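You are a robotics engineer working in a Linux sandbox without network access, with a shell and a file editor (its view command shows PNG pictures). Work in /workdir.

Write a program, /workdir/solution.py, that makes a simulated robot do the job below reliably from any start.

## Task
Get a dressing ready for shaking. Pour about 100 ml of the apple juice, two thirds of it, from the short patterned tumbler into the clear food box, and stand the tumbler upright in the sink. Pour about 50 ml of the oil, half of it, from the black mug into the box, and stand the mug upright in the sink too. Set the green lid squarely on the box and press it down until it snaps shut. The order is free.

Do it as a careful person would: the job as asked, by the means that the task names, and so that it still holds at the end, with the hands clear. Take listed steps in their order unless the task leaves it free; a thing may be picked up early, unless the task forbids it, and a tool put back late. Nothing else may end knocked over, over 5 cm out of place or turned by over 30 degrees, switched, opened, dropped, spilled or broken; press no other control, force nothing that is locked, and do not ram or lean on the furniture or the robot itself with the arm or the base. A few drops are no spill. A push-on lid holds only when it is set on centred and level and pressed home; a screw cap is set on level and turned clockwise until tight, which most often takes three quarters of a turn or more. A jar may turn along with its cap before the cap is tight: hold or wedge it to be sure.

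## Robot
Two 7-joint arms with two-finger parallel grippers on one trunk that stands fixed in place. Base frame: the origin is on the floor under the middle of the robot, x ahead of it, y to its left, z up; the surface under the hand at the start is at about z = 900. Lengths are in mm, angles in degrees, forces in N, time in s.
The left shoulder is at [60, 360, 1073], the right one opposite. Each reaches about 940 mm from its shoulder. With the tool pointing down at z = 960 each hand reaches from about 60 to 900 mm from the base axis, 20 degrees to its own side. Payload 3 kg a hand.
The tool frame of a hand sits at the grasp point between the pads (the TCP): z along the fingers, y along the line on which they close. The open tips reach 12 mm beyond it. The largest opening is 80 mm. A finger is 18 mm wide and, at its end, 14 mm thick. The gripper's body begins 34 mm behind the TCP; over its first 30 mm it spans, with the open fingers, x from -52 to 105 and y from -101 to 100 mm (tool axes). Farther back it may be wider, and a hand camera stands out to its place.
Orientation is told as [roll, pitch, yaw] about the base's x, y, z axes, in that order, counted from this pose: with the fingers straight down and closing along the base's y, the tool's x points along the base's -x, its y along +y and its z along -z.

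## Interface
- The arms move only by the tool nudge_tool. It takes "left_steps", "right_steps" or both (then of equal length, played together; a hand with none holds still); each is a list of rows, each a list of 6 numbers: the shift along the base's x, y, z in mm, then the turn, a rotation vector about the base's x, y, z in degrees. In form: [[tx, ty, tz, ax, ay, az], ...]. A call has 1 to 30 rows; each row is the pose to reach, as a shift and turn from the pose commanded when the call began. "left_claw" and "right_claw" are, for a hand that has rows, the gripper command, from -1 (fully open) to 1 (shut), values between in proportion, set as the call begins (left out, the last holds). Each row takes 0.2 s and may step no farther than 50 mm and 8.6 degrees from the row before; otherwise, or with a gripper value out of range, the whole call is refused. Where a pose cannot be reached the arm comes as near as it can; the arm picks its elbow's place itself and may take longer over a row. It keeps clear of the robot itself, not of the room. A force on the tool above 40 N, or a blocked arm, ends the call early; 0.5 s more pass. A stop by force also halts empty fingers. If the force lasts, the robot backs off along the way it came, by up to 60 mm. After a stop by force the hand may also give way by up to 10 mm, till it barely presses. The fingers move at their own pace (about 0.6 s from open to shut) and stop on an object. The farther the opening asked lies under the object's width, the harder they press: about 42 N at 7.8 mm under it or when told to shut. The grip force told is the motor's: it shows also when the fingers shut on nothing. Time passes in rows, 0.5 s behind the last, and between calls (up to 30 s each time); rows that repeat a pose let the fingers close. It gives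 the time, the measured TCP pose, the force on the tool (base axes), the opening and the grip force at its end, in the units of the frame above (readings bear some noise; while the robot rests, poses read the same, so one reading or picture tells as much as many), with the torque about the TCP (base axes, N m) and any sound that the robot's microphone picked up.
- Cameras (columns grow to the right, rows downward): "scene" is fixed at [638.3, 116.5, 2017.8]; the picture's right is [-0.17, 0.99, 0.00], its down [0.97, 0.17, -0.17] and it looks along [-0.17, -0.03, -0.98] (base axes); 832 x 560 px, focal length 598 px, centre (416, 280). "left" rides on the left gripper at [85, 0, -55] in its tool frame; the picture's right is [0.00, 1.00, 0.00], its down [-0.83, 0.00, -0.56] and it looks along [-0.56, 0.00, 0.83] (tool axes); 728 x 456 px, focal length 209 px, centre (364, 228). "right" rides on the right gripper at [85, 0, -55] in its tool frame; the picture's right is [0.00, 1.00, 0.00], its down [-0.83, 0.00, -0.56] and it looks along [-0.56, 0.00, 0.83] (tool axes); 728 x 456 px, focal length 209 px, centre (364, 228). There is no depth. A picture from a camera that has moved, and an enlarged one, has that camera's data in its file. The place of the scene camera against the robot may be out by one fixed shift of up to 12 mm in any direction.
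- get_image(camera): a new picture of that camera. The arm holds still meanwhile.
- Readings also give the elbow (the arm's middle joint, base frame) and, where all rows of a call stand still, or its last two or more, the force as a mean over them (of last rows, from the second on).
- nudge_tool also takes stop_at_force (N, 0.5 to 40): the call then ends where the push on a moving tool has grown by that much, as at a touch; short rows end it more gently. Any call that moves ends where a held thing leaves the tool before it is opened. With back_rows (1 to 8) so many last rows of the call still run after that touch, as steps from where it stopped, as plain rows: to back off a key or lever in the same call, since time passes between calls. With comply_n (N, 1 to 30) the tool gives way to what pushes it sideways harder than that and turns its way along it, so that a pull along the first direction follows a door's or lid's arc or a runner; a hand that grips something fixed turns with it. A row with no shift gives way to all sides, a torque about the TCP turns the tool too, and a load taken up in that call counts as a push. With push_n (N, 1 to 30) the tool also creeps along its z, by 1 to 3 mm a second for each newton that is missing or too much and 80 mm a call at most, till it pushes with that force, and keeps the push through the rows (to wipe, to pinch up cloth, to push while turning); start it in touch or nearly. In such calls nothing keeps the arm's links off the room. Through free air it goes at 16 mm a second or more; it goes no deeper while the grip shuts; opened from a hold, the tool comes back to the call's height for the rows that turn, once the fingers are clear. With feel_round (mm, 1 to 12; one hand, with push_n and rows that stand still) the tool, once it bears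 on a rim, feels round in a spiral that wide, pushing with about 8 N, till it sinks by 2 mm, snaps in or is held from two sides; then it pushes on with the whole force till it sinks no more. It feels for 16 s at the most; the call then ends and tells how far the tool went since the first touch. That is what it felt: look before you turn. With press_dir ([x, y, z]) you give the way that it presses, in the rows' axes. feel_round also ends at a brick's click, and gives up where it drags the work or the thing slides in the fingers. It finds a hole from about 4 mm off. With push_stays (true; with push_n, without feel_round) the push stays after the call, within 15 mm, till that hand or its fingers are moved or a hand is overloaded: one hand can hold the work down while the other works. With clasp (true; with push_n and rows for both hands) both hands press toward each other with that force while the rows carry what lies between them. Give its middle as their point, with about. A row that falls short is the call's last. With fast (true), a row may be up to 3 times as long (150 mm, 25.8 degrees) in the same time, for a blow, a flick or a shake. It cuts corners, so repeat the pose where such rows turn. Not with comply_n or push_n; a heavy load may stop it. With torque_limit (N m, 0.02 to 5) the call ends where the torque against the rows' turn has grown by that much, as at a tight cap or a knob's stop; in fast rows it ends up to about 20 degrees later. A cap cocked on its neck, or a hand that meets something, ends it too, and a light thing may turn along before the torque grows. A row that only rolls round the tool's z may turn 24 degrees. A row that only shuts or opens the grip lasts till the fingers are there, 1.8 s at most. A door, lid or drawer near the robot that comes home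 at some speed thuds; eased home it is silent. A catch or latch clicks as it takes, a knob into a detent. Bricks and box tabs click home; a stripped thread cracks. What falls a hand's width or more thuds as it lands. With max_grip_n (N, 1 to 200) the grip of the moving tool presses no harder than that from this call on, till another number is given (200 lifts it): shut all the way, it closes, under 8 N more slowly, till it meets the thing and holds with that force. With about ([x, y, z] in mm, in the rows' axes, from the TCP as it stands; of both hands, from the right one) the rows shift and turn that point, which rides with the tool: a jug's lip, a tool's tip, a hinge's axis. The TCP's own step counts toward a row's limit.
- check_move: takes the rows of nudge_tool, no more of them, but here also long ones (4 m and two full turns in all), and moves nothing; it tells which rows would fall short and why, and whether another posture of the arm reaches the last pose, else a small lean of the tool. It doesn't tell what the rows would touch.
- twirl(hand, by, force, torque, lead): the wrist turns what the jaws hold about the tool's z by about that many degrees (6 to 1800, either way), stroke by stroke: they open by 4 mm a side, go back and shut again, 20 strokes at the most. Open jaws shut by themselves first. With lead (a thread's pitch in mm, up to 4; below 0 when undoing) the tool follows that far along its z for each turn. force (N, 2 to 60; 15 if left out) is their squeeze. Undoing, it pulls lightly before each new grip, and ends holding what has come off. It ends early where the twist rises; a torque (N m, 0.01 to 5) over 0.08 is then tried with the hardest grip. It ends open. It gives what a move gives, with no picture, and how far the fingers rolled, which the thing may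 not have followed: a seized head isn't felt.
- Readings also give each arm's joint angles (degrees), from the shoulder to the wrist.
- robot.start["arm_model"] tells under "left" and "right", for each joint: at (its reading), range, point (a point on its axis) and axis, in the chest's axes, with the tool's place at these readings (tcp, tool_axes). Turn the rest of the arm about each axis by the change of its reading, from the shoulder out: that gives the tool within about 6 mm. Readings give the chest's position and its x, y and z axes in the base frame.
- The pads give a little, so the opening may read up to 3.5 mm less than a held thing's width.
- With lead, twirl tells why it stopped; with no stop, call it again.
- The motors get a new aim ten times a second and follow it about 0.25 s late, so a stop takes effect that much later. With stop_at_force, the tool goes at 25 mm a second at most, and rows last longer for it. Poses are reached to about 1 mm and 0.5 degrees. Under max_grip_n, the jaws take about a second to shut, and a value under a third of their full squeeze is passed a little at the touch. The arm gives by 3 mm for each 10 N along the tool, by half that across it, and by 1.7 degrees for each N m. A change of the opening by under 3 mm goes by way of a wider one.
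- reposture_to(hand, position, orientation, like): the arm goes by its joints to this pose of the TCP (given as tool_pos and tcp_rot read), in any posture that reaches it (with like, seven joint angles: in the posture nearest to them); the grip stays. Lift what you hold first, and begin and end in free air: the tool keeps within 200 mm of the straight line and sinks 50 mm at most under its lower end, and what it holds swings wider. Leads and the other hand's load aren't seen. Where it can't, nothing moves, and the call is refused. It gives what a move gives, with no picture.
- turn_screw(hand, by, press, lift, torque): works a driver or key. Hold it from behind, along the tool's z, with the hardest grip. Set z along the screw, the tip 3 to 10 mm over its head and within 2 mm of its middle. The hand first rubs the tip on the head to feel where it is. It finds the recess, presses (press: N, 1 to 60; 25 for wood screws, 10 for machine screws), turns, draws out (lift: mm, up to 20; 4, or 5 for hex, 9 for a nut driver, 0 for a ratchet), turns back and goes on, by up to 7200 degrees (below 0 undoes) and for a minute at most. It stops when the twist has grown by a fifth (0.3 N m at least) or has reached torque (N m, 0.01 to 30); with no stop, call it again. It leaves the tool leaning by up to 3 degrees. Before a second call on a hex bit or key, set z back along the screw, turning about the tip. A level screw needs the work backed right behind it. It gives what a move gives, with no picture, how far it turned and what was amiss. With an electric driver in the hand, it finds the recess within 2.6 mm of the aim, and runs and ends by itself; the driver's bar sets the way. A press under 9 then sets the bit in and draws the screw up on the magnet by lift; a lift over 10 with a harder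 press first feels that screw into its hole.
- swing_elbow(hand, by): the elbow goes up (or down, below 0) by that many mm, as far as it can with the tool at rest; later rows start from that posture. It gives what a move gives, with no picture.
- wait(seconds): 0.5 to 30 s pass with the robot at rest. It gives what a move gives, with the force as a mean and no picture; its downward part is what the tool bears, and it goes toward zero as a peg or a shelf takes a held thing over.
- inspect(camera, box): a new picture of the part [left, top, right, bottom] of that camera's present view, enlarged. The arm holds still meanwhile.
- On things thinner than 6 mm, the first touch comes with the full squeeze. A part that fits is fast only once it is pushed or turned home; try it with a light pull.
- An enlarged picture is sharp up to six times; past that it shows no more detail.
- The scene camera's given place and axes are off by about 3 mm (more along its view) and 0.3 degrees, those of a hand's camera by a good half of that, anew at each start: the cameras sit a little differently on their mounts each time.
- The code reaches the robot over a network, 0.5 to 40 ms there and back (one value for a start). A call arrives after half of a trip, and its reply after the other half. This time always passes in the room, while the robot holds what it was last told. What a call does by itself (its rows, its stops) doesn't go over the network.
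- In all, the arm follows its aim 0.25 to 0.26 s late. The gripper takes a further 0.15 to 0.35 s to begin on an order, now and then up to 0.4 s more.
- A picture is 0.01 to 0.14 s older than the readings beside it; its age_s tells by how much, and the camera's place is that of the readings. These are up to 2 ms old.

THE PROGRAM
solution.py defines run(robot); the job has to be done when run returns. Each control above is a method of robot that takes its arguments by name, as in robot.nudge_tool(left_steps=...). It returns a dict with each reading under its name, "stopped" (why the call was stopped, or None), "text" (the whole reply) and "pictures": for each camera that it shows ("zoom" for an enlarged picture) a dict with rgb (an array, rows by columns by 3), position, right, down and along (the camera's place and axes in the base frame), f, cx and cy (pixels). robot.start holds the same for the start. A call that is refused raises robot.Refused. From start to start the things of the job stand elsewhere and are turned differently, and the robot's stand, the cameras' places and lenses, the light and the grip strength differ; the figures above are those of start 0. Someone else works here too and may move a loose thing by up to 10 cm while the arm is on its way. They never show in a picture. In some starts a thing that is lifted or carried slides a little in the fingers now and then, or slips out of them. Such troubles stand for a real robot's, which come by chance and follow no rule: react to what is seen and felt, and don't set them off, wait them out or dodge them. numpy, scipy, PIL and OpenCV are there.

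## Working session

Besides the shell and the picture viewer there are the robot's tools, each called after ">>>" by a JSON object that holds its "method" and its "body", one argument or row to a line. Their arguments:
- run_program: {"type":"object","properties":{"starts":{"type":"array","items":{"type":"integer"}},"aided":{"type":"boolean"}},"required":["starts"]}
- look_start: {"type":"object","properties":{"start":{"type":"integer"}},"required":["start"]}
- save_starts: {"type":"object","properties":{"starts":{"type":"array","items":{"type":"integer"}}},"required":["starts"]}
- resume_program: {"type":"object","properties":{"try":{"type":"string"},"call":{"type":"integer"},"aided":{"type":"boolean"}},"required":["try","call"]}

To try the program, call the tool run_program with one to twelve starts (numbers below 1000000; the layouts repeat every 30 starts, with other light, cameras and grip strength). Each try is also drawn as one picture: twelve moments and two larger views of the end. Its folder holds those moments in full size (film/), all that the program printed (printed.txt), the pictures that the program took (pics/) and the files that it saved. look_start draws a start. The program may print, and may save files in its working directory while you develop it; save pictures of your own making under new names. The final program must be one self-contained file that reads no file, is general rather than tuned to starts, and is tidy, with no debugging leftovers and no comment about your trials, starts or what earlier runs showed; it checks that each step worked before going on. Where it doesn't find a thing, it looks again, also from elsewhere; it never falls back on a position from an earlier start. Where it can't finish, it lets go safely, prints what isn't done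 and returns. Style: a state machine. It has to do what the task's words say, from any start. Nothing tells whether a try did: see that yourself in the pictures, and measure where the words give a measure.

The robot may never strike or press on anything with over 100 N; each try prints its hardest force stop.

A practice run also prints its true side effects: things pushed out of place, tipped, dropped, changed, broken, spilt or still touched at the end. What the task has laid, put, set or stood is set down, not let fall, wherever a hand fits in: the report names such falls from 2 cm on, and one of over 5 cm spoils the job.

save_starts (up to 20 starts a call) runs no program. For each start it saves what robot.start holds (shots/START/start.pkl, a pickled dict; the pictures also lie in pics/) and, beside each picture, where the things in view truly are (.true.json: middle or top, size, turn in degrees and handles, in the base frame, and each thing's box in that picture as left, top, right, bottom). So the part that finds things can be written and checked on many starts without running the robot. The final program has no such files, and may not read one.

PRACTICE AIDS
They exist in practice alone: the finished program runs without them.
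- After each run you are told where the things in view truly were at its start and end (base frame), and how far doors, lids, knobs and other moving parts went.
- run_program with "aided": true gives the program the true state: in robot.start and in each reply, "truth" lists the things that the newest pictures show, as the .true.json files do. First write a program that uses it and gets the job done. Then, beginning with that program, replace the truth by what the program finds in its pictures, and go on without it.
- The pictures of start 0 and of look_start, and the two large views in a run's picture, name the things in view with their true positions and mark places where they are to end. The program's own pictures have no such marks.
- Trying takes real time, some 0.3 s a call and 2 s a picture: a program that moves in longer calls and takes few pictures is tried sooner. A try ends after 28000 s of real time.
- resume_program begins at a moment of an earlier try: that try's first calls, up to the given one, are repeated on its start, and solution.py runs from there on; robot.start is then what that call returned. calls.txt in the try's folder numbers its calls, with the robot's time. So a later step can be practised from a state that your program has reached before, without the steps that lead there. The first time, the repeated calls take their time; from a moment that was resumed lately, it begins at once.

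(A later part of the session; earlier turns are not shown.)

>>> {"method": "run_program", "body": {
  "starts": [60,61,62,63,64,65,66,67,68,69,70,71]
}}

```text
start 60: the program ran to its end; ended at 418 s after 94 calls; force stops 0; side effects: none; picture: runs/049_start60/film.png
truly, at the start (base frame, mm): patterned tumbler middle [752.0, 59.0, 946.0], turned -78.0 degrees; food box middle [477.0, -135.0, 930.0], turned 19.0 degrees; sink bowl top [721.0, 408.0, 750.0], turned -90.0 degrees; mug middle [379.0, 406.0, 941.0], turned -174.0 degrees; lid middle [490.0, -321.0, 913.0], turned -90.0 degrees; dish drainer middle [798.0, -177.0, 950.0], turned -90.0 degrees; table fork middle [549.0, 162.0, 907.0], turned -17.0 degrees; beer bottle middle [676.0, 124.0, 1004.0], turned -90.0 degrees; dish brush middle [589.0, 75.0, 922.0], turned -24.0 degrees
truly, at the end (base frame, mm): patterned tumbler middle [646.0, 340.0, 796.0], turned 86.0 degrees; food box middle [474.0, -140.0, 930.0], turned 18.0 degrees; sink bowl top [721.0, 408.0, 750.0], turned -90.0 degrees; mug middle [684.0, 522.0, 791.0], turned 45.0 degrees; sink plug middle [465.0, 630.0, 913.0], turned -90.0 degrees; table fork middle [549.0, 162.0, 907.0], turned -17.0 degrees; beer bottle middle [676.0, 124.0, 1004.0], turned -90.0 degrees
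truly, parts that move: soap pump slides from 0 (shut) to 11 (open) mm: -0 at the start, -0 to -0 on the way, -0 at the end; relief valve slides from 0 (shut) to 8 (open) mm: -0 at the start, -0 to -0 on the way, -0 at the end; sprayer plunger slides from 0 (shut) to 85 (open) mm: 0 at the start, 0 to 0 on the way, 0 at the end; thumb lever turns from 0 (shut) to 14 (open) degrees: -0 at the start, -0 to -0 on the way, -0 at the end
Poured 102 ml of juice.
Poured 48 ml of oil.
All done.

start 61: the program ran to its end; ended at 392 s after 89 calls; force stops 0; side effects: none; picture: runs/049_start61/film.png
truly, at the start (base frame, mm): patterned tumbler middle [652.0, 59.0, 946.0], turned -78.0 degrees; food box middle [434.0, -132.0, 930.0], turned -91.0 degrees; sink bowl top [621.0, 408.0, 750.0], turned -90.0 degrees; mug middle [318.0, 503.0, 941.0], turned 179.0 degrees; beer bottle middle [576.0, 124.0, 1004.0], turned -90.0 degrees; table fork middle [449.0, 162.0, 907.0], turned -17.0 degrees; dish brush middle [489.0, 75.0, 922.0], turned -24.0 degrees; tall glass middle [710.0, 125.0, 964.0], turned -82.0 degrees; dish drainer middle [698.0, -177.0, 950.0], turned -90.0 degrees; lid middle [390.0, -321.0, 913.0], turned -90.0 degrees; soap pump middle [868.0, 177.0, 1056.0], slid to -0.0 (shut 0.0, open 11.0); tall glass middle [810.0, 128.0, 964.0], turned -65.0 degrees
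truly, at the end (base frame, mm): patterned tumbler middle [570.0, 300.0, 796.0], turned 78.0 degrees; food box middle [431.0, -135.0, 930.0], turned -90.0 degrees; sink bowl top [621.0, 408.0, 750.0], turned -90.0 degrees; mug middle [585.0, 519.0, 791.0], turned 36.0 degrees; sink plug middle [365.0, 630.0, 913.0], turned -90.0 degrees; mixer tap spout middle [829.0, 528.0, 1170.0], turned to 24.0 degrees (shut 0.0, open 60.0); beer bottle middle [576.0, 124.0, 1004.0], turned -90.0 degrees; table fork middle [449.0, 162.0, 907.0], turned -17.0 degrees; relief valve middle [628.0, -563.0, 960.0], slid to -0.0 (shut 0.0, open 8.0); funnel middle [605.0, -715.0, 962.0], turned -90.0 degrees
truly, parts that move: soap pump slides from 0 (shut) to 11 (open) mm: -0 at the start, -0 to -0 on the way, -0 at the end; relief valve slides from 0 (shut) to 8 (open) mm: -0 at the start, -0 to -0 on the way, -0 at the end; mixer tap spout turns from 0 (shut) to 60 (open) degrees: 24 at the start, 24 to 24 on the way, 24 at the end; tap lever turns from 0 (shut) to 40 (open) degrees: 0 at the start, 0 to 0 on the way, 0 at the end; sprayer plunger slides from 0 (shut) to 85 (open) mm: 0 at the start, 0 to 0 on the way, 0 at the end; thumb lever turns from 0 (shut) to 14 (open) degrees: -0 at the start, -0 to -0 on the way, -0 at the end
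Poured 101 ml of juice.
Poured 47 ml of oil.
All done.

start 62: the program ran to its end; ended at 450 s after 100 calls; force stops 0; side effects: none; picture: runs/049_start62/film.png
truly, at the start (base frame, mm): patterned tumbler middle [752.0, 109.0, 946.0], turned -78.0 degrees; food box middle [582.0, -79.0, 930.0], turned 86.0 degrees; sink bowl top [721.0, 458.0, 750.0], turned -90.0 degrees; mug middle [377.0, 363.0, 941.0], turned 124.0 degrees; table fork middle [549.0, 212.0, 907.0], turned -17.0 degrees; beer bottle middle [676.0, 174.0, 1004.0], turned -90.0 degrees; lid middle [490.0, -271.0, 913.0], turned -90.0 degrees; dish brush middle [589.0, 125.0, 922.0], turned -24.0 degrees; dish drainer middle [798.0, -127.0, 950.0], turned -90.0 degrees
truly, at the end (base frame, mm): patterned tumbler middle [644.0, 387.0, 796.0], turned 65.0 degrees; food box middle [578.0, -77.0, 930.0], turned 85.0 degrees; sink bowl top [721.0, 458.0, 750.0], turned -90.0 degrees; mug middle [641.0, 535.0, 791.0], turned 105.0 degrees; table fork middle [549.0, 212.0, 907.0], turned -17.0 degrees; sink plug middle [465.0, 680.0, 913.0], turned -90.0 degrees; beer bottle middle [676.0, 174.0, 1004.0], turned -90.0 degrees
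truly, parts that move: soap pump slides from 0 (shut) to 11 (open) mm: -0 at the start, -0 to -0 on the way, -0 at the end; sprayer plunger slides from 0 (shut) to 85 (open) mm: 0 at the start, 0 to 0 on the way, 0 at the end; relief valve slides from 0 (shut) to 8 (open) mm: -0 at the start, -0 to -0 on the way, -0 at the end; tap lever turns from 0 (shut) to 40 (open) degrees: 0 at the start, 0 to 0 on the way, 0 at the end; mixer tap spout turns from 0 (shut) to 60 (open) degrees: 24 at the start, 24 to 24 on the way, 24 at the end
Poured 100 ml of juice.
Poured 55 ml of oil.
press_lid: the lid still rides on the rim
All done.

start 63: the program ran to its end; ended at 478 s after 114 calls; force stops 0; side effects: none; picture: runs/049_start63/film.png
truly, at the start (base frame, mm): patterned tumbler middle [752.0, 9.0, 946.0], turned -78.0 degrees; food box middle [427.0, -178.0, 930.0], turned 38.0 degrees; sink bowl top [721.0, 358.0, 750.0], turned -90.0 degrees; mug middle [384.0, 431.0, 941.0], turned -150.0 degrees; beer bottle middle [676.0, 74.0, 1004.0], turned -90.0 degrees; dish drainer middle [798.0, -227.0, 950.0], turned -90.0 degrees; lid middle [490.0, -371.0, 913.0], turned -90.0 degrees; tall glass middle [810.0, 75.0, 964.0], turned -82.0 degrees; table fork middle [549.0, 112.0, 907.0], turned -17.0 degrees; mixer tap spout middle [929.0, 478.0, 1170.0], turned to 24.0 degrees (shut 0.0, open 60.0); soap pump middle [968.0, 127.0, 1056.0], slid to -0.0 (shut 0.0, open 11.0); dish brush middle [589.0, 25.0, 922.0], turned -24.0 degrees; pump collar middle [972.0, 130.0, 973.0], turned -86.0 degrees; tall glass middle [910.0, 78.0, 964.0], turned -65.0 degrees; chequered chopping board middle [1027.0, 291.0, 1072.0], turned -90.0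 degrees; sprayer pump head middle [739.0, -522.0, 945.0], turned -5.0 degrees
truly, at the end (base frame, mm): patterned tumbler middle [676.0, 249.0, 796.0], turned -169.0 degrees; food box middle [425.0, -183.0, 930.0], turned 38.0 degrees; sink bowl top [721.0, 358.0, 750.0], turned -90.0 degrees; mug middle [654.0, 455.0, 791.0], turned -164.0 degrees; sink plug middle [465.0, 580.0, 913.0], turned -90.0 degrees; spoon middle [475.0, 750.0, 909.0], turned -78.0 degrees
truly, parts that move: mixer tap spout turns from 0 (shut) to 60 (open) degrees: 24 at the start, 24 to 24 on the way, 24 at the end; soap pump slides from 0 (shut) to 11 (open) mm: -0 at the start, -0 to -0 on the way, -0 at the end; tap lever turns from 0 (shut) to 40 (open) degrees: 0 at the start, 0 to 0 on the way, 0 at the end; sprayer plunger slides from 0 (shut) to 85 (open) mm: 0 at the start, 0 to 0 on the way, 0 at the end
Poured 101 ml of juice.
Poured 50 ml of oil.
lay_lid: the right hand stopped on its way: stopped in row 7 (right hand): the held thing left the tool; the commanded pose is now the measured one
All done.

start 64: the program ran to its end; ended at 408 s after 96 calls; force stops 0; side effects: none; picture: runs/049_start64/film.png
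truly, at the start (base frame, mm): patterned tumbler middle [652.0, 109.0, 946.0], turned -78.0 degrees; food box middle [287.0, -76.0, 930.0], turned 80.0 degrees; sink bowl top [621.0, 458.0, 750.0], turned -90.0 degrees; mug middle [371.0, 403.0, 941.0], turned -7.0 degrees; beer bottle middle [576.0, 174.0, 1004.0], turned -90.0 degrees; dish drainer middle [698.0, -127.0, 950.0], turned -90.0 degrees; table fork middle [449.0, 212.0, 907.0], turned -17.0 degrees; dish brush middle [489.0, 125.0, 922.0], turned -24.0 degrees; tall glass middle [710.0, 175.0, 964.0], turned -82.0 degrees; lid middle [390.0, -271.0, 913.0], turned -90.0 degrees; pressure sprayer bottle middle [891.0, 89.0, 993.0], turned -90.0 degrees; tall glass middle [810.0, 178.0, 964.0], turned -65.0 degrees
truly, at the end (base frame, mm): patterned tumbler middle [574.0, 350.0, 796.0], turned 103.0 degrees; food box middle [283.0, -72.0, 930.0], turned 77.0 degrees; sink bowl top [621.0, 458.0, 750.0], turned -90.0 degrees; mug middle [563.0, 548.0, 791.0], turned -126.0 degrees; beer bottle middle [576.0, 174.0, 1004.0], turned -90.0 degrees; table fork middle [449.0, 212.0, 907.0], turned -17.0 degrees; sink plug middle [365.0, 680.0, 913.0], turned -90.0 degrees; funnel middle [605.0, -665.0, 962.0], turned -90.0 degrees
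truly, parts that move: relief valve slides from 0 (shut) to 8 (open) mm: -0 at the start, -0 to -0 on the way, -0 at the end; sprayer plunger slides from 0 (shut) to 85 (open) mm: 0 at the start, 0 to 0 on the way, 0 at the end; mixer tap spout turns from 0 (shut) to 60 (open) degrees: 24 at the start, 24 to 24 on the way, 24 at the end; soap pump slides from 0 (shut) to 11 (open) mm: -0 at the start, -0 to -0 on the way, -0 at the end; tap lever turns from 0 (shut) to 40 (open) degrees: 0 at the start, 0 to 0 on the way, 0 at the end; thumb lever turns from 0 (shut) to 14 (open) degrees: -0 at the start, -0 to -0 on the way, -0 at the end
Poured 103 ml of juice.
Poured 56 ml of oil.
press_lid: the lid still rides on the rim
All done.

start 65: the program ran to its end; ended at 450 s after 95 calls; force stops 0; side effects: none; picture: runs/049_start65/film.png
truly, at the start (base frame, mm): patterned tumbler middle [752.0, 109.0, 946.0], turned -78.0 degrees; food box middle [505.0, -72.0, 930.0], turned -150.0 degrees; sink bowl top [721.0, 458.0, 750.0], turned -90.0 degrees; mug middle [464.0, 458.0, 941.0], turned -150.0 degrees; beer bottle middle [676.0, 174.0, 1004.0], turned -90.0 degrees; lid middle [490.0, -271.0, 913.0], turned -90.0 degrees; dish drainer middle [798.0, -127.0, 950.0], turned -90.0 degrees; table fork middle [549.0, 212.0, 907.0], turned -17.0 degrees; dish brush middle [589.0, 125.0, 922.0], turned -24.0 degrees
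truly, at the end (base frame, mm): patterned tumbler middle [643.0, 386.0, 796.0], turned 83.0 degrees; food box middle [505.0, -69.0, 930.0], turned -151.0 degrees; sink bowl top [721.0, 458.0, 750.0], turned -90.0 degrees; mug middle [682.0, 570.0, 791.0], turned 52.0 degrees; table fork middle [549.0, 212.0, 907.0], turned -17.0 degrees; sink plug middle [465.0, 680.0, 913.0], turned -90.0 degrees; beer bottle middle [676.0, 174.0, 1004.0], turned -90.0 degrees
truly, parts that move: soap pump slides from 0 (shut) to 11 (open) mm: -0 at the start, -0 to -0 on the way, -0 at the end; relief valve slides from 0 (shut) to 8 (open) mm: -0 at the start, -0 to -0 on the way, -0 at the end; sprayer plunger slides from 0 (shut) to 85 (open) mm: 0 at the start, 0 to 0 on the way, 0 at the end; tap lever turns from 0 (shut) to 40 (open) degrees: 0 at the start, 0 to 0 on the way, 0 at the end; thumb lever turns from 0 (shut) to 14 (open) degrees: -0 at the start, -0 to -0 on the way, -0 at the end
Poured 100 ml of juice.
Poured 54 ml of oil.
All done.

start 66: the program ran to its end; ended at 557 s after 125 calls; force stops 0; side effects: none; picture: runs/049_start66/film.png
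truly, at the start (base frame, mm): patterned tumbler middle [752.0, 9.0, 946.0], turned -78.0 degrees; food box middle [480.0, -150.0, 930.0], turned -90.0 degrees; sink bowl top [721.0, 358.0, 750.0], turned -90.0 degrees; mug middle [394.0, 289.0, 941.0], turned -45.0 degrees; lid middle [490.0, -371.0, 913.0], turned -90.0 degrees; beer bottle middle [676.0, 74.0, 1004.0], turned -90.0 degrees; table fork middle [549.0, 112.0, 907.0], turned -17.0 degrees; dish brush middle [589.0, 25.0, 922.0], turned -24.0 degrees
truly, at the end (base frame, mm): patterned tumbler middle [635.0, 291.0, 796.0], turned 69.0 degrees; food box middle [480.0, -144.0, 930.0], turned -92.0 degrees; sink bowl top [721.0, 358.0, 750.0], turned -90.0 degrees; mug middle [653.0, 453.0, 791.0], turned -149.0 degrees; sink plug middle [465.0, 580.0, 913.0], turned -90.0 degrees; spoon middle [475.0, 750.0, 909.0], turned -78.0 degrees
truly, parts that move: soap pump slides from 0 (shut) to 11 (open) mm: -0 at the start, -0 to -0 on the way, -0 at the end; tap lever turns from 0 (shut) to 40 (open) degrees: 0 at the start, 0 to 0 on the way, 0 at the end; relief valve slides from 0 (shut) to 8 (open) mm: -0 at the start, -0 to -0 on the way, -0 at the end; sprayer plunger slides from 0 (shut) to 85 (open) mm: 0 at the start, 0 to 0 on the way, 0 at the end; thumb lever turns from 0 (shut) to 14 (open) degrees: -0 at the start, -0 to -0 on the way, -0 at the end
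Poured 98 ml of juice.
Poured 52 ml of oil.
press_lid: the lid still rides on the rim
press_lid: the lid still rides on the rim
press_lid: the lid still rides on the rim
All done.

start 67: the program ran to its end; ended at 406 s after 106 calls; force stops 0; side effects: none; picture: runs/049_start67/film.png
truly, at the start (base frame, mm): patterned tumbler middle [702.0, 109.0, 946.0], turned -78.0 degrees; food box middle [394.0, -63.0, 930.0], turned 0.0 degrees; sink bowl top [671.0, 458.0, 750.0], turned -90.0 degrees; mug middle [424.0, 554.0, 941.0], turned 63.0 degrees; dish brush middle [539.0, 125.0, 922.0], turned -24.0 degrees; beer bottle middle [626.0, 174.0, 1004.0], turned -90.0 degrees; table fork middle [499.0, 212.0, 907.0], turned -17.0 degrees; lid middle [440.0, -271.0, 913.0], turned -90.0 degrees; dish drainer middle [748.0, -127.0, 950.0], turned -90.0 degrees; tall glass middle [760.0, 175.0, 964.0], turned -82.0 degrees
truly, at the end (base frame, mm): patterned tumbler middle [593.0, 398.0, 796.0], turned -69.0 degrees; food box middle [391.0, -61.0, 930.0], turned 0.0 degrees; sink bowl top [671.0, 458.0, 750.0], turned -90.0 degrees; mug middle [630.0, 562.0, 791.0], turned 9.0 degrees; table fork middle [499.0, 212.0, 907.0], turned -17.0 degrees; beer bottle middle [626.0, 174.0, 1004.0], turned -90.0 degrees; sink plug middle [415.0, 680.0, 913.0], turned -90.0 degrees
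truly, parts that move: relief valve slides from 0 (shut) to 8 (open) mm: -0 at the start, -0 to -0 on the way, -0 at the end; soap pump slides from 0 (shut) to 11 (open) mm: -0 at the start, -0 to -0 on the way, -0 at the end; tap lever turns from 0 (shut) to 40 (open) degrees: 0 at the start, 0 to 0 on the way, 0 at the end; mixer tap spout turns from 0 (shut) to 60 (open) degrees: 24 at the start, 24 to 24 on the way, 24 at the end; sprayer plunger slides from 0 (shut) to 85 (open) mm: 0 at the start, 0 to 0 on the way, 0 at the end
Poured 94 ml of juice.
Poured 48 ml of oil.
lay_lid: the right hand stopped on its way: stopped in row 10 (right hand): the held thing left the tool; the commanded pose is now the measured one
All done.

start 68: the program ran to its end; ended at 441 s after 95 calls; force stops 0; side effects: none; picture: runs/049_start68/film.png
truly, at the start (base frame, mm): patterned tumbler middle [652.0, 59.0, 946.0], turned -78.0 degrees; food box middle [386.0, -146.0, 930.0], turned -26.0 degrees; sink bowl top [621.0, 408.0, 750.0], turned -90.0 degrees; mug middle [327.0, 433.0, 941.0], turned -129.0 degrees; mixer tap spout middle [829.0, 528.0, 1170.0], turned to 24.0 degrees (shut 0.0, open 60.0); beer bottle middle [576.0, 124.0, 1004.0], turned -90.0 degrees; soap pump middle [868.0, 177.0, 1056.0], slid to -0.0 (shut 0.0, open 11.0); chequered chopping board middle [927.0, 341.0, 1072.0], turned -90.0 degrees; tall glass middle [710.0, 125.0, 964.0], turned -82.0 degrees; dish drainer middle [698.0, -177.0, 950.0], turned -90.0 degrees; table fork middle [449.0, 162.0, 907.0], turned -17.0 degrees; pump collar middle [872.0, 180.0, 973.0], turned -86.0 degrees; lid middle [390.0, -321.0, 913.0], turned -90.0 degrees; tall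 glass middle [810.0, 128.0, 964.0], turned -65.0 degrees
truly, at the end (base frame, mm): patterned tumbler middle [569.0, 302.0, 796.0], turned 79.0 degrees; food box middle [386.0, -145.0, 930.0], turned -26.0 degrees; sink bowl top [621.0, 408.0, 750.0], turned -90.0 degrees; mug middle [550.0, 509.0, 791.0], turned -168.0 degrees; sink plug middle [365.0, 630.0, 913.0], turned -90.0 degrees; beer bottle middle [576.0, 124.0, 1004.0], turned -90.0 degrees; table fork middle [449.0, 162.0, 907.0], turned -17.0 degrees; relief valve middle [628.0, -563.0, 960.0], slid to -0.0 (shut 0.0, open 8.0); funnel middle [605.0, -715.0, 962.0], turned -90.0 degrees
truly, parts that move: mixer tap spout turns from 0 (shut) to 60 (open) degrees: 24 at the start, 24 to 24 on the way, 24 at the end; soap pump slides from 0 (shut) to 11 (open) mm: -0 at the start, -0 to -0 on the way, -0 at the end; relief valve slides from 0 (shut) to 8 (open) mm: -0 at the start, -0 to -0 on the way, -0 at the end; tap lever turns from 0 (shut) to 40 (open) degrees: 0 at the start, 0 to 0 on the way, 0 at the end; sprayer plunger slides from 0 (shut) to 85 (open) mm: 0 at the start, 0 to 0 on the way, 0 at the end; thumb lever turns from 0 (shut) to 14 (open) degrees: -0 at the start, -0 to -0 on the way, -0 at the end
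Poured 94 ml of juice.
Poured 51 ml of oil.
All done.

start 69: the program ran to its end; ended at 406 s after 92 calls; force stops 0; side effects: none; picture: runs/049_start69/film.png
truly, at the start (base frame, mm): patterned tumbler middle [652.0, 9.0, 946.0], turned -78.0 degrees; food box middle [380.0, -150.0, 930.0], turned -90.0 degrees; sink bowl top [621.0, 358.0, 750.0], turned -90.0 degrees; mug middle [336.0, 368.0, 941.0], turned -131.0 degrees; mixer tap spout middle [829.0, 478.0, 1170.0], turned to 24.0 degrees (shut 0.0, open 60.0); dish drainer middle [698.0, -227.0, 950.0], turned -90.0 degrees; beer bottle middle [576.0, 74.0, 1004.0], turned -90.0 degrees; dish brush middle [489.0, 25.0, 922.0], turned -24.0 degrees; chequered chopping board middle [927.0, 291.0, 1072.0], turned -90.0 degrees; soap pump middle [868.0, 127.0, 1056.0], slid to -0.0 (shut 0.0, open 11.0); tall glass middle [710.0, 75.0, 964.0], turned -82.0 degrees; pump collar middle [872.0, 130.0, 973.0], turned -86.0 degrees; table fork middle [449.0, 112.0, 907.0], turned -17.0 degrees; tap lever middle [900.0, 450.0, 969.0], turned to 0.0 degrees (shut 0.0, open 40.0); lid middle [390.0, -371.0, 913.0], turned -90.0 degrees; pressure sprayer bottle middle [891.0, -11.0, 993.0], turned -90.0 degrees
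truly, at the end (base frame, mm): patterned tumbler middle [544.0, 293.0, 796.0], turned -61.0 degrees; food box middle [377.0, -154.0, 930.0], turned -89.0 degrees; sink bowl top [621.0, 358.0, 750.0], turned -90.0 degrees; mug middle [554.0, 456.0, 791.0], turned -167.0 degrees; sink plug middle [365.0, 580.0, 913.0], turned -90.0 degrees; mixer tap spout middle [829.0, 478.0, 1170.0], turned to 24.0 degrees (shut 0.0, open 60.0); spoon middle [375.0, 750.0, 909.0], turned -78.0 degrees; beer bottle middle [576.0, 74.0, 1004.0], turned -90.0 degrees; table fork middle [449.0, 112.0, 907.0], turned -17.0 degrees
truly, parts that move: mixer tap spout turns from 0 (shut) to 60 (open) degrees: 24 at the start, 24 to 24 on the way, 24 at the end; soap pump slides from 0 (shut) to 11 (open) mm: -0 at the start, -0 to -0 on the way, -0 at the end; tap lever turns from 0 (shut) to 40 (open) degrees: 0 at the start, 0 to 0 on the way, 0 at the end; relief valve slides from 0 (shut) to 8 (open) mm: -0 at the start, -0 to -0 on the way, -0 at the end; sprayer plunger slides from 0 (shut) to 85 (open) mm: 0 at the start, 0 to 0 on the way, 0 at the end
Poured 99 ml of juice.
Poured 54 ml of oil.
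All done.

start 70: the program ran to its end; ended at 421 s after 92 calls; force stops 0; side effects: none; picture: runs/049_start70/film.png
truly, at the start (base frame, mm): patterned tumbler middle [652.0, 9.0, 946.0], turned -78.0 degrees; food box middle [411.0, -172.0, 930.0], turned 145.0 degrees; sink bowl top [621.0, 358.0, 750.0], turned -90.0 degrees; mug middle [361.0, 404.0, 941.0], turned 111.0 degrees; beer bottle middle [576.0, 74.0, 1004.0], turned -90.0 degrees; table fork middle [449.0, 112.0, 907.0], turned -17.0 degrees; tall glass middle [710.0, 75.0, 964.0], turned -82.0 degrees; dish brush middle [489.0, 25.0, 922.0], turned -24.0 degrees; soap pump middle [868.0, 127.0, 1056.0], slid to -0.0 (shut 0.0, open 11.0); lid middle [390.0, -371.0, 913.0], turned -90.0 degrees; dish drainer middle [698.0, -227.0, 950.0], turned -90.0 degrees; pump collar middle [872.0, 130.0, 973.0], turned -86.0 degrees; tall glass middle [810.0, 78.0, 964.0], turned -65.0 degrees; mixer tap spout middle [829.0, 478.0, 1170.0], turned to 24.0 degrees (shut 0.0, open 60.0)
truly, at the end (base frame, mm): patterned tumbler middle [545.0, 292.0, 796.0], turned -59.0 degrees; food box middle [411.0, -170.0, 930.0], turned 145.0 degrees; sink bowl top [621.0, 358.0, 750.0], turned -90.0 degrees; mug middle [563.0, 456.0, 791.0], turned 73.0 degrees; sink plug middle [365.0, 580.0, 913.0], turned -90.0 degrees; mixer tap spout middle [829.0, 478.0, 1170.0], turned to 24.0 degrees (shut 0.0, open 60.0); spoon middle [375.0, 750.0, 909.0], turned -78.0 degrees; relief valve middle [628.0, -613.0, 960.0], slid to -0.0 (shut 0.0, open 8.0); beer bottle middle [576.0, 74.0, 1004.0], turned -90.0 degrees; table fork middle [449.0, 112.0, 907.0], turned -17.0 degrees
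truly, parts that move: soap pump slides from 0 (shut) to 11 (open) mm: -0 at the start, -0 to -0 on the way, -0 at the end; mixer tap spout turns from 0 (shut) to 60 (open) degrees: 24 at the start, 24 to 24 on the way, 24 at the end; relief valve slides from 0 (shut) to 8 (open) mm: -0 at the start, -0 to -0 on the way, -0 at the end; tap lever turns from 0 (shut) to 40 (open) degrees: 0 at the start, 0 to 0 on the way, 0 at the end; sprayer plunger slides from 0 (shut) to 85 (open) mm: 0 at the start, 0 to 0 on the way, 0 at the end; thumb lever turns from 0 (shut) to 14 (open) degrees: -0 at the start, -0 to -0 on the way, -0 at the end
Poured 95 ml of juice.
Poured 58 ml of oil.
All done.

start 71: the program ran to its end; ended at 435 s after 122 calls; force stops 0; side effects: none; picture: runs/049_start71/film.png
truly, at the start (base frame, mm): patterned tumbler middle [702.0, 109.0, 946.0], turned -78.0 degrees; food box middle [424.0, -92.0, 930.0], turned -159.0 degrees; sink bowl top [671.0, 458.0, 750.0], turned -90.0 degrees; mug middle [344.0, 463.0, 941.0], turned 14.0 degrees; beer bottle middle [626.0, 174.0, 1004.0], turned -90.0 degrees; table fork middle [499.0, 212.0, 907.0], turned -17.0 degrees; mixer tap spout middle [879.0, 578.0, 1170.0], turned to 24.0 degrees (shut 0.0, open 60.0); lid middle [440.0, -271.0, 913.0], turned -90.0 degrees; sink plug middle [415.0, 680.0, 913.0], turned -90.0 degrees; dish brush middle [539.0, 125.0, 922.0], turned -24.0 degrees; tall glass middle [760.0, 175.0, 964.0], turned -82.0 degrees; dish drainer middle [748.0, -127.0, 950.0], turned -90.0 degrees
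truly, at the end (base frame, mm): patterned tumbler middle [592.0, 396.0, 796.0], turned -69.0 degrees; food box middle [419.0, -91.0, 930.0], turned -159.0 degrees; sink bowl top [671.0, 458.0, 750.0], turned -90.0 degrees; mug middle [619.0, 536.0, 791.0], turned -30.0 degrees; table fork middle [499.0, 212.0, 907.0], turned -17.0 degrees; beer bottle middle [626.0, 174.0, 1004.0], turned -90.0 degrees; sink plug middle [415.0, 680.0, 913.0], turned -90.0 degrees
truly, parts that move: mixer tap spout turns from 0 (shut) to 60 (open) degrees: 24 at the start, 24 to 24 on the way, 24 at the end; relief valve slides from 0 (shut) to 8 (open) mm: -0 at the start, -0 to -0 on the way, -0 at the end; soap pump slides from 0 (shut) to 11 (open) mm: -0 at the start, -0 to -0 on the way, -0 at the end; tap lever turns from 0 (shut) to 40 (open) degrees: 0 at the start, 0 to 0 on the way, 0 at the end; sprayer plunger slides from 0 (shut) to 85 (open) mm: 0 at the start, 0 to 0 on the way, 0 at the end; thumb lever turns from 0 (shut) to 14 (open) degrees: -0 at the start, -0 to -0 on the way, -0 at the end
Poured 98 ml of juice.
Poured 48 ml of oil.
lay_lid: the right hand stopped on its way: stopped in row 14 (right hand): the held thing left the tool; the commanded pose is now the measured one
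lay_lid: the right hand stopped on its way: stopped in row 11 (right hand): the held thing left the tool; the commanded pose is now the measured one
All done.
```

```bash
cd /workdir; ls runs/049_start60 runs/049_start60/film; python -c "
from PIL import Image
print(Image.open('runs/049_start60/film.png').size)"; cat dev/mp.py | head -30
```

```text
runs/049_start60:
calls.txt
film
film.png
pics
printed.txt
solution.py

runs/049_start60/film:
00_0s.png
01_18s.png
02_40s.png
03_75s.png
04_99s.png
05_124s.png
06_159s.png
07_180s.png
08_233s.png
09_304s.png
10_382s.png
11_418s.png
(1280, 1000)
import sys,pickle,numpy as np,cv2
out,cols,w,g=sys.argv[1],int(sys.argv[2]),int(sys.argv[3]),float(sys.argv[4])
ims=[]
for f in sys.argv[5:]:
    a=pickle.load(open(f,'rb'))['rgb'][...,::-1]; a=(255*(a/255.)**g).astype(np.uint8)
    a=cv2.resize(a,(w,w*456//728),interpolation=cv2.INTER_AREA); cv2.putText(a,f.split('start')[-1][:-4],(3,14),0,.5,(0,255,255)); ims.append(a)
while len(ims)%cols: ims.append(ims[0]*0)
cv2.imwrite(out,np.vstack([np.hstack(ims[i:i+cols]) for i in range(0,len(ims),cols)]))
```

View /workdir/runs/049_start71/film.png

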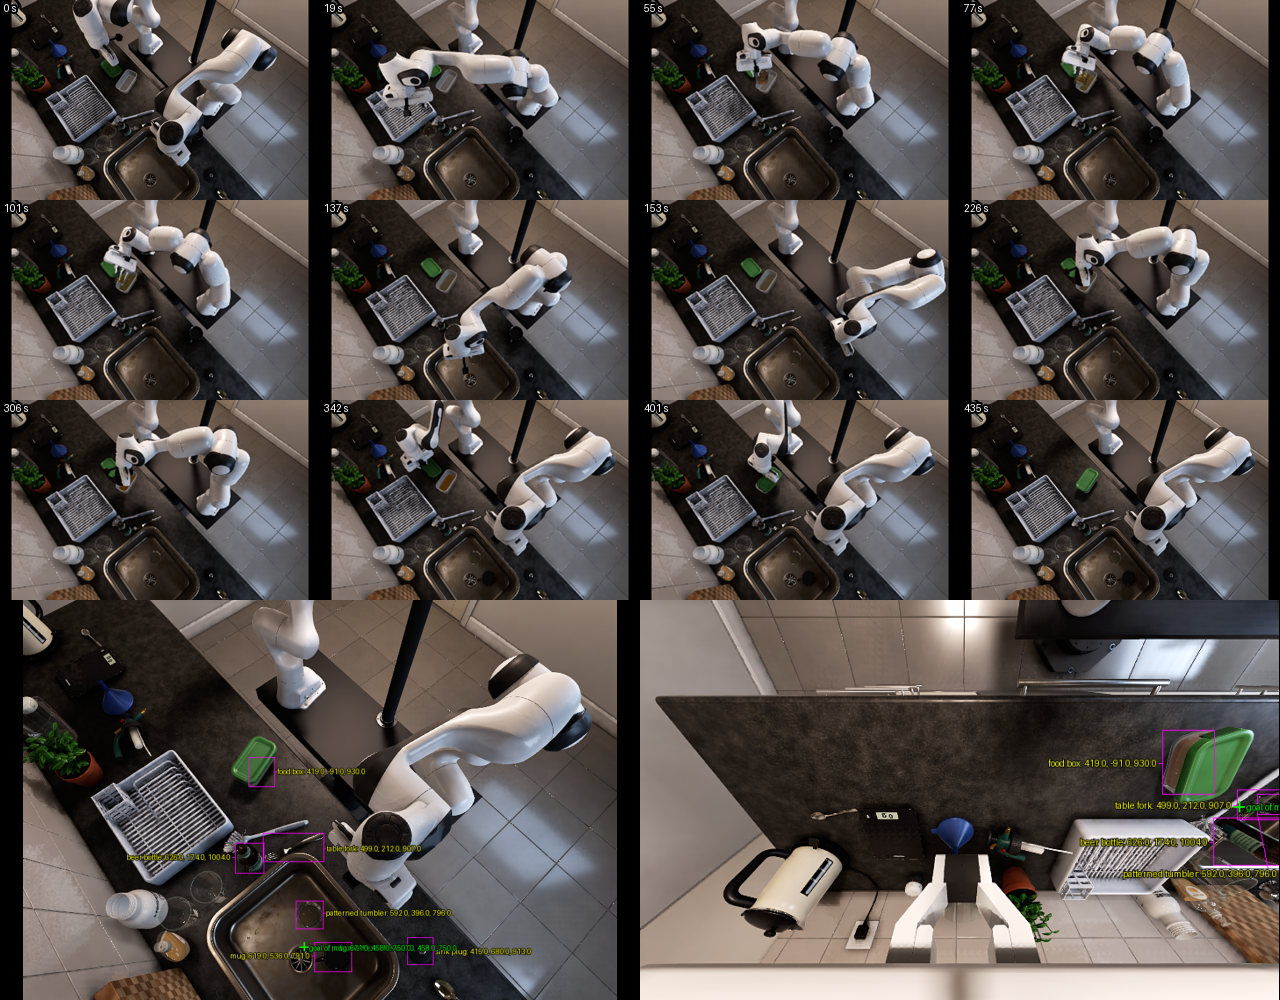

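```bash
cd /workdir; cat > dev/ends.py <<'E'
import sys,glob,cv2,numpy as np
out=sys.argv[1]; ims=[]
for d in sys.argv[2:]:
    a=cv2.imread(d+'/film.png')[600:,:]
    l=a[60:400,120:480]; r=a[40:380,920:1280]
    t=np.hstack([l,r]); t=(255*(t/255.)**0.75).astype(np.uint8)
    cv2.putText(t,d.split('/')[-1],(3,16),0,.6,(0,255,255),2); ims.append(t)
while len(ims)%2: ims.append(ims[0]*0)
cv2.imwrite(out,np.vstack([np.hstack(ims[i:i+2]) for i in range(0,len(ims),2)]))
E
python dev/ends.py /tmp/e1.png runs/049_start6{0,1,2,3,4,5}; python dev/ends.py /tmp/e2.png runs/049_start6{6,7,8,9} runs/049_start7{0,1}; tail -5 runs/049_start66/calls.txt | cut -c1-300
```

```text
121 542.9 s nudge_tool
122 547.7 s nudge_tool
123 549.2 s nudge_tool
124 553.2 s nudge_tool
125 556.9 s nudge_tool
```

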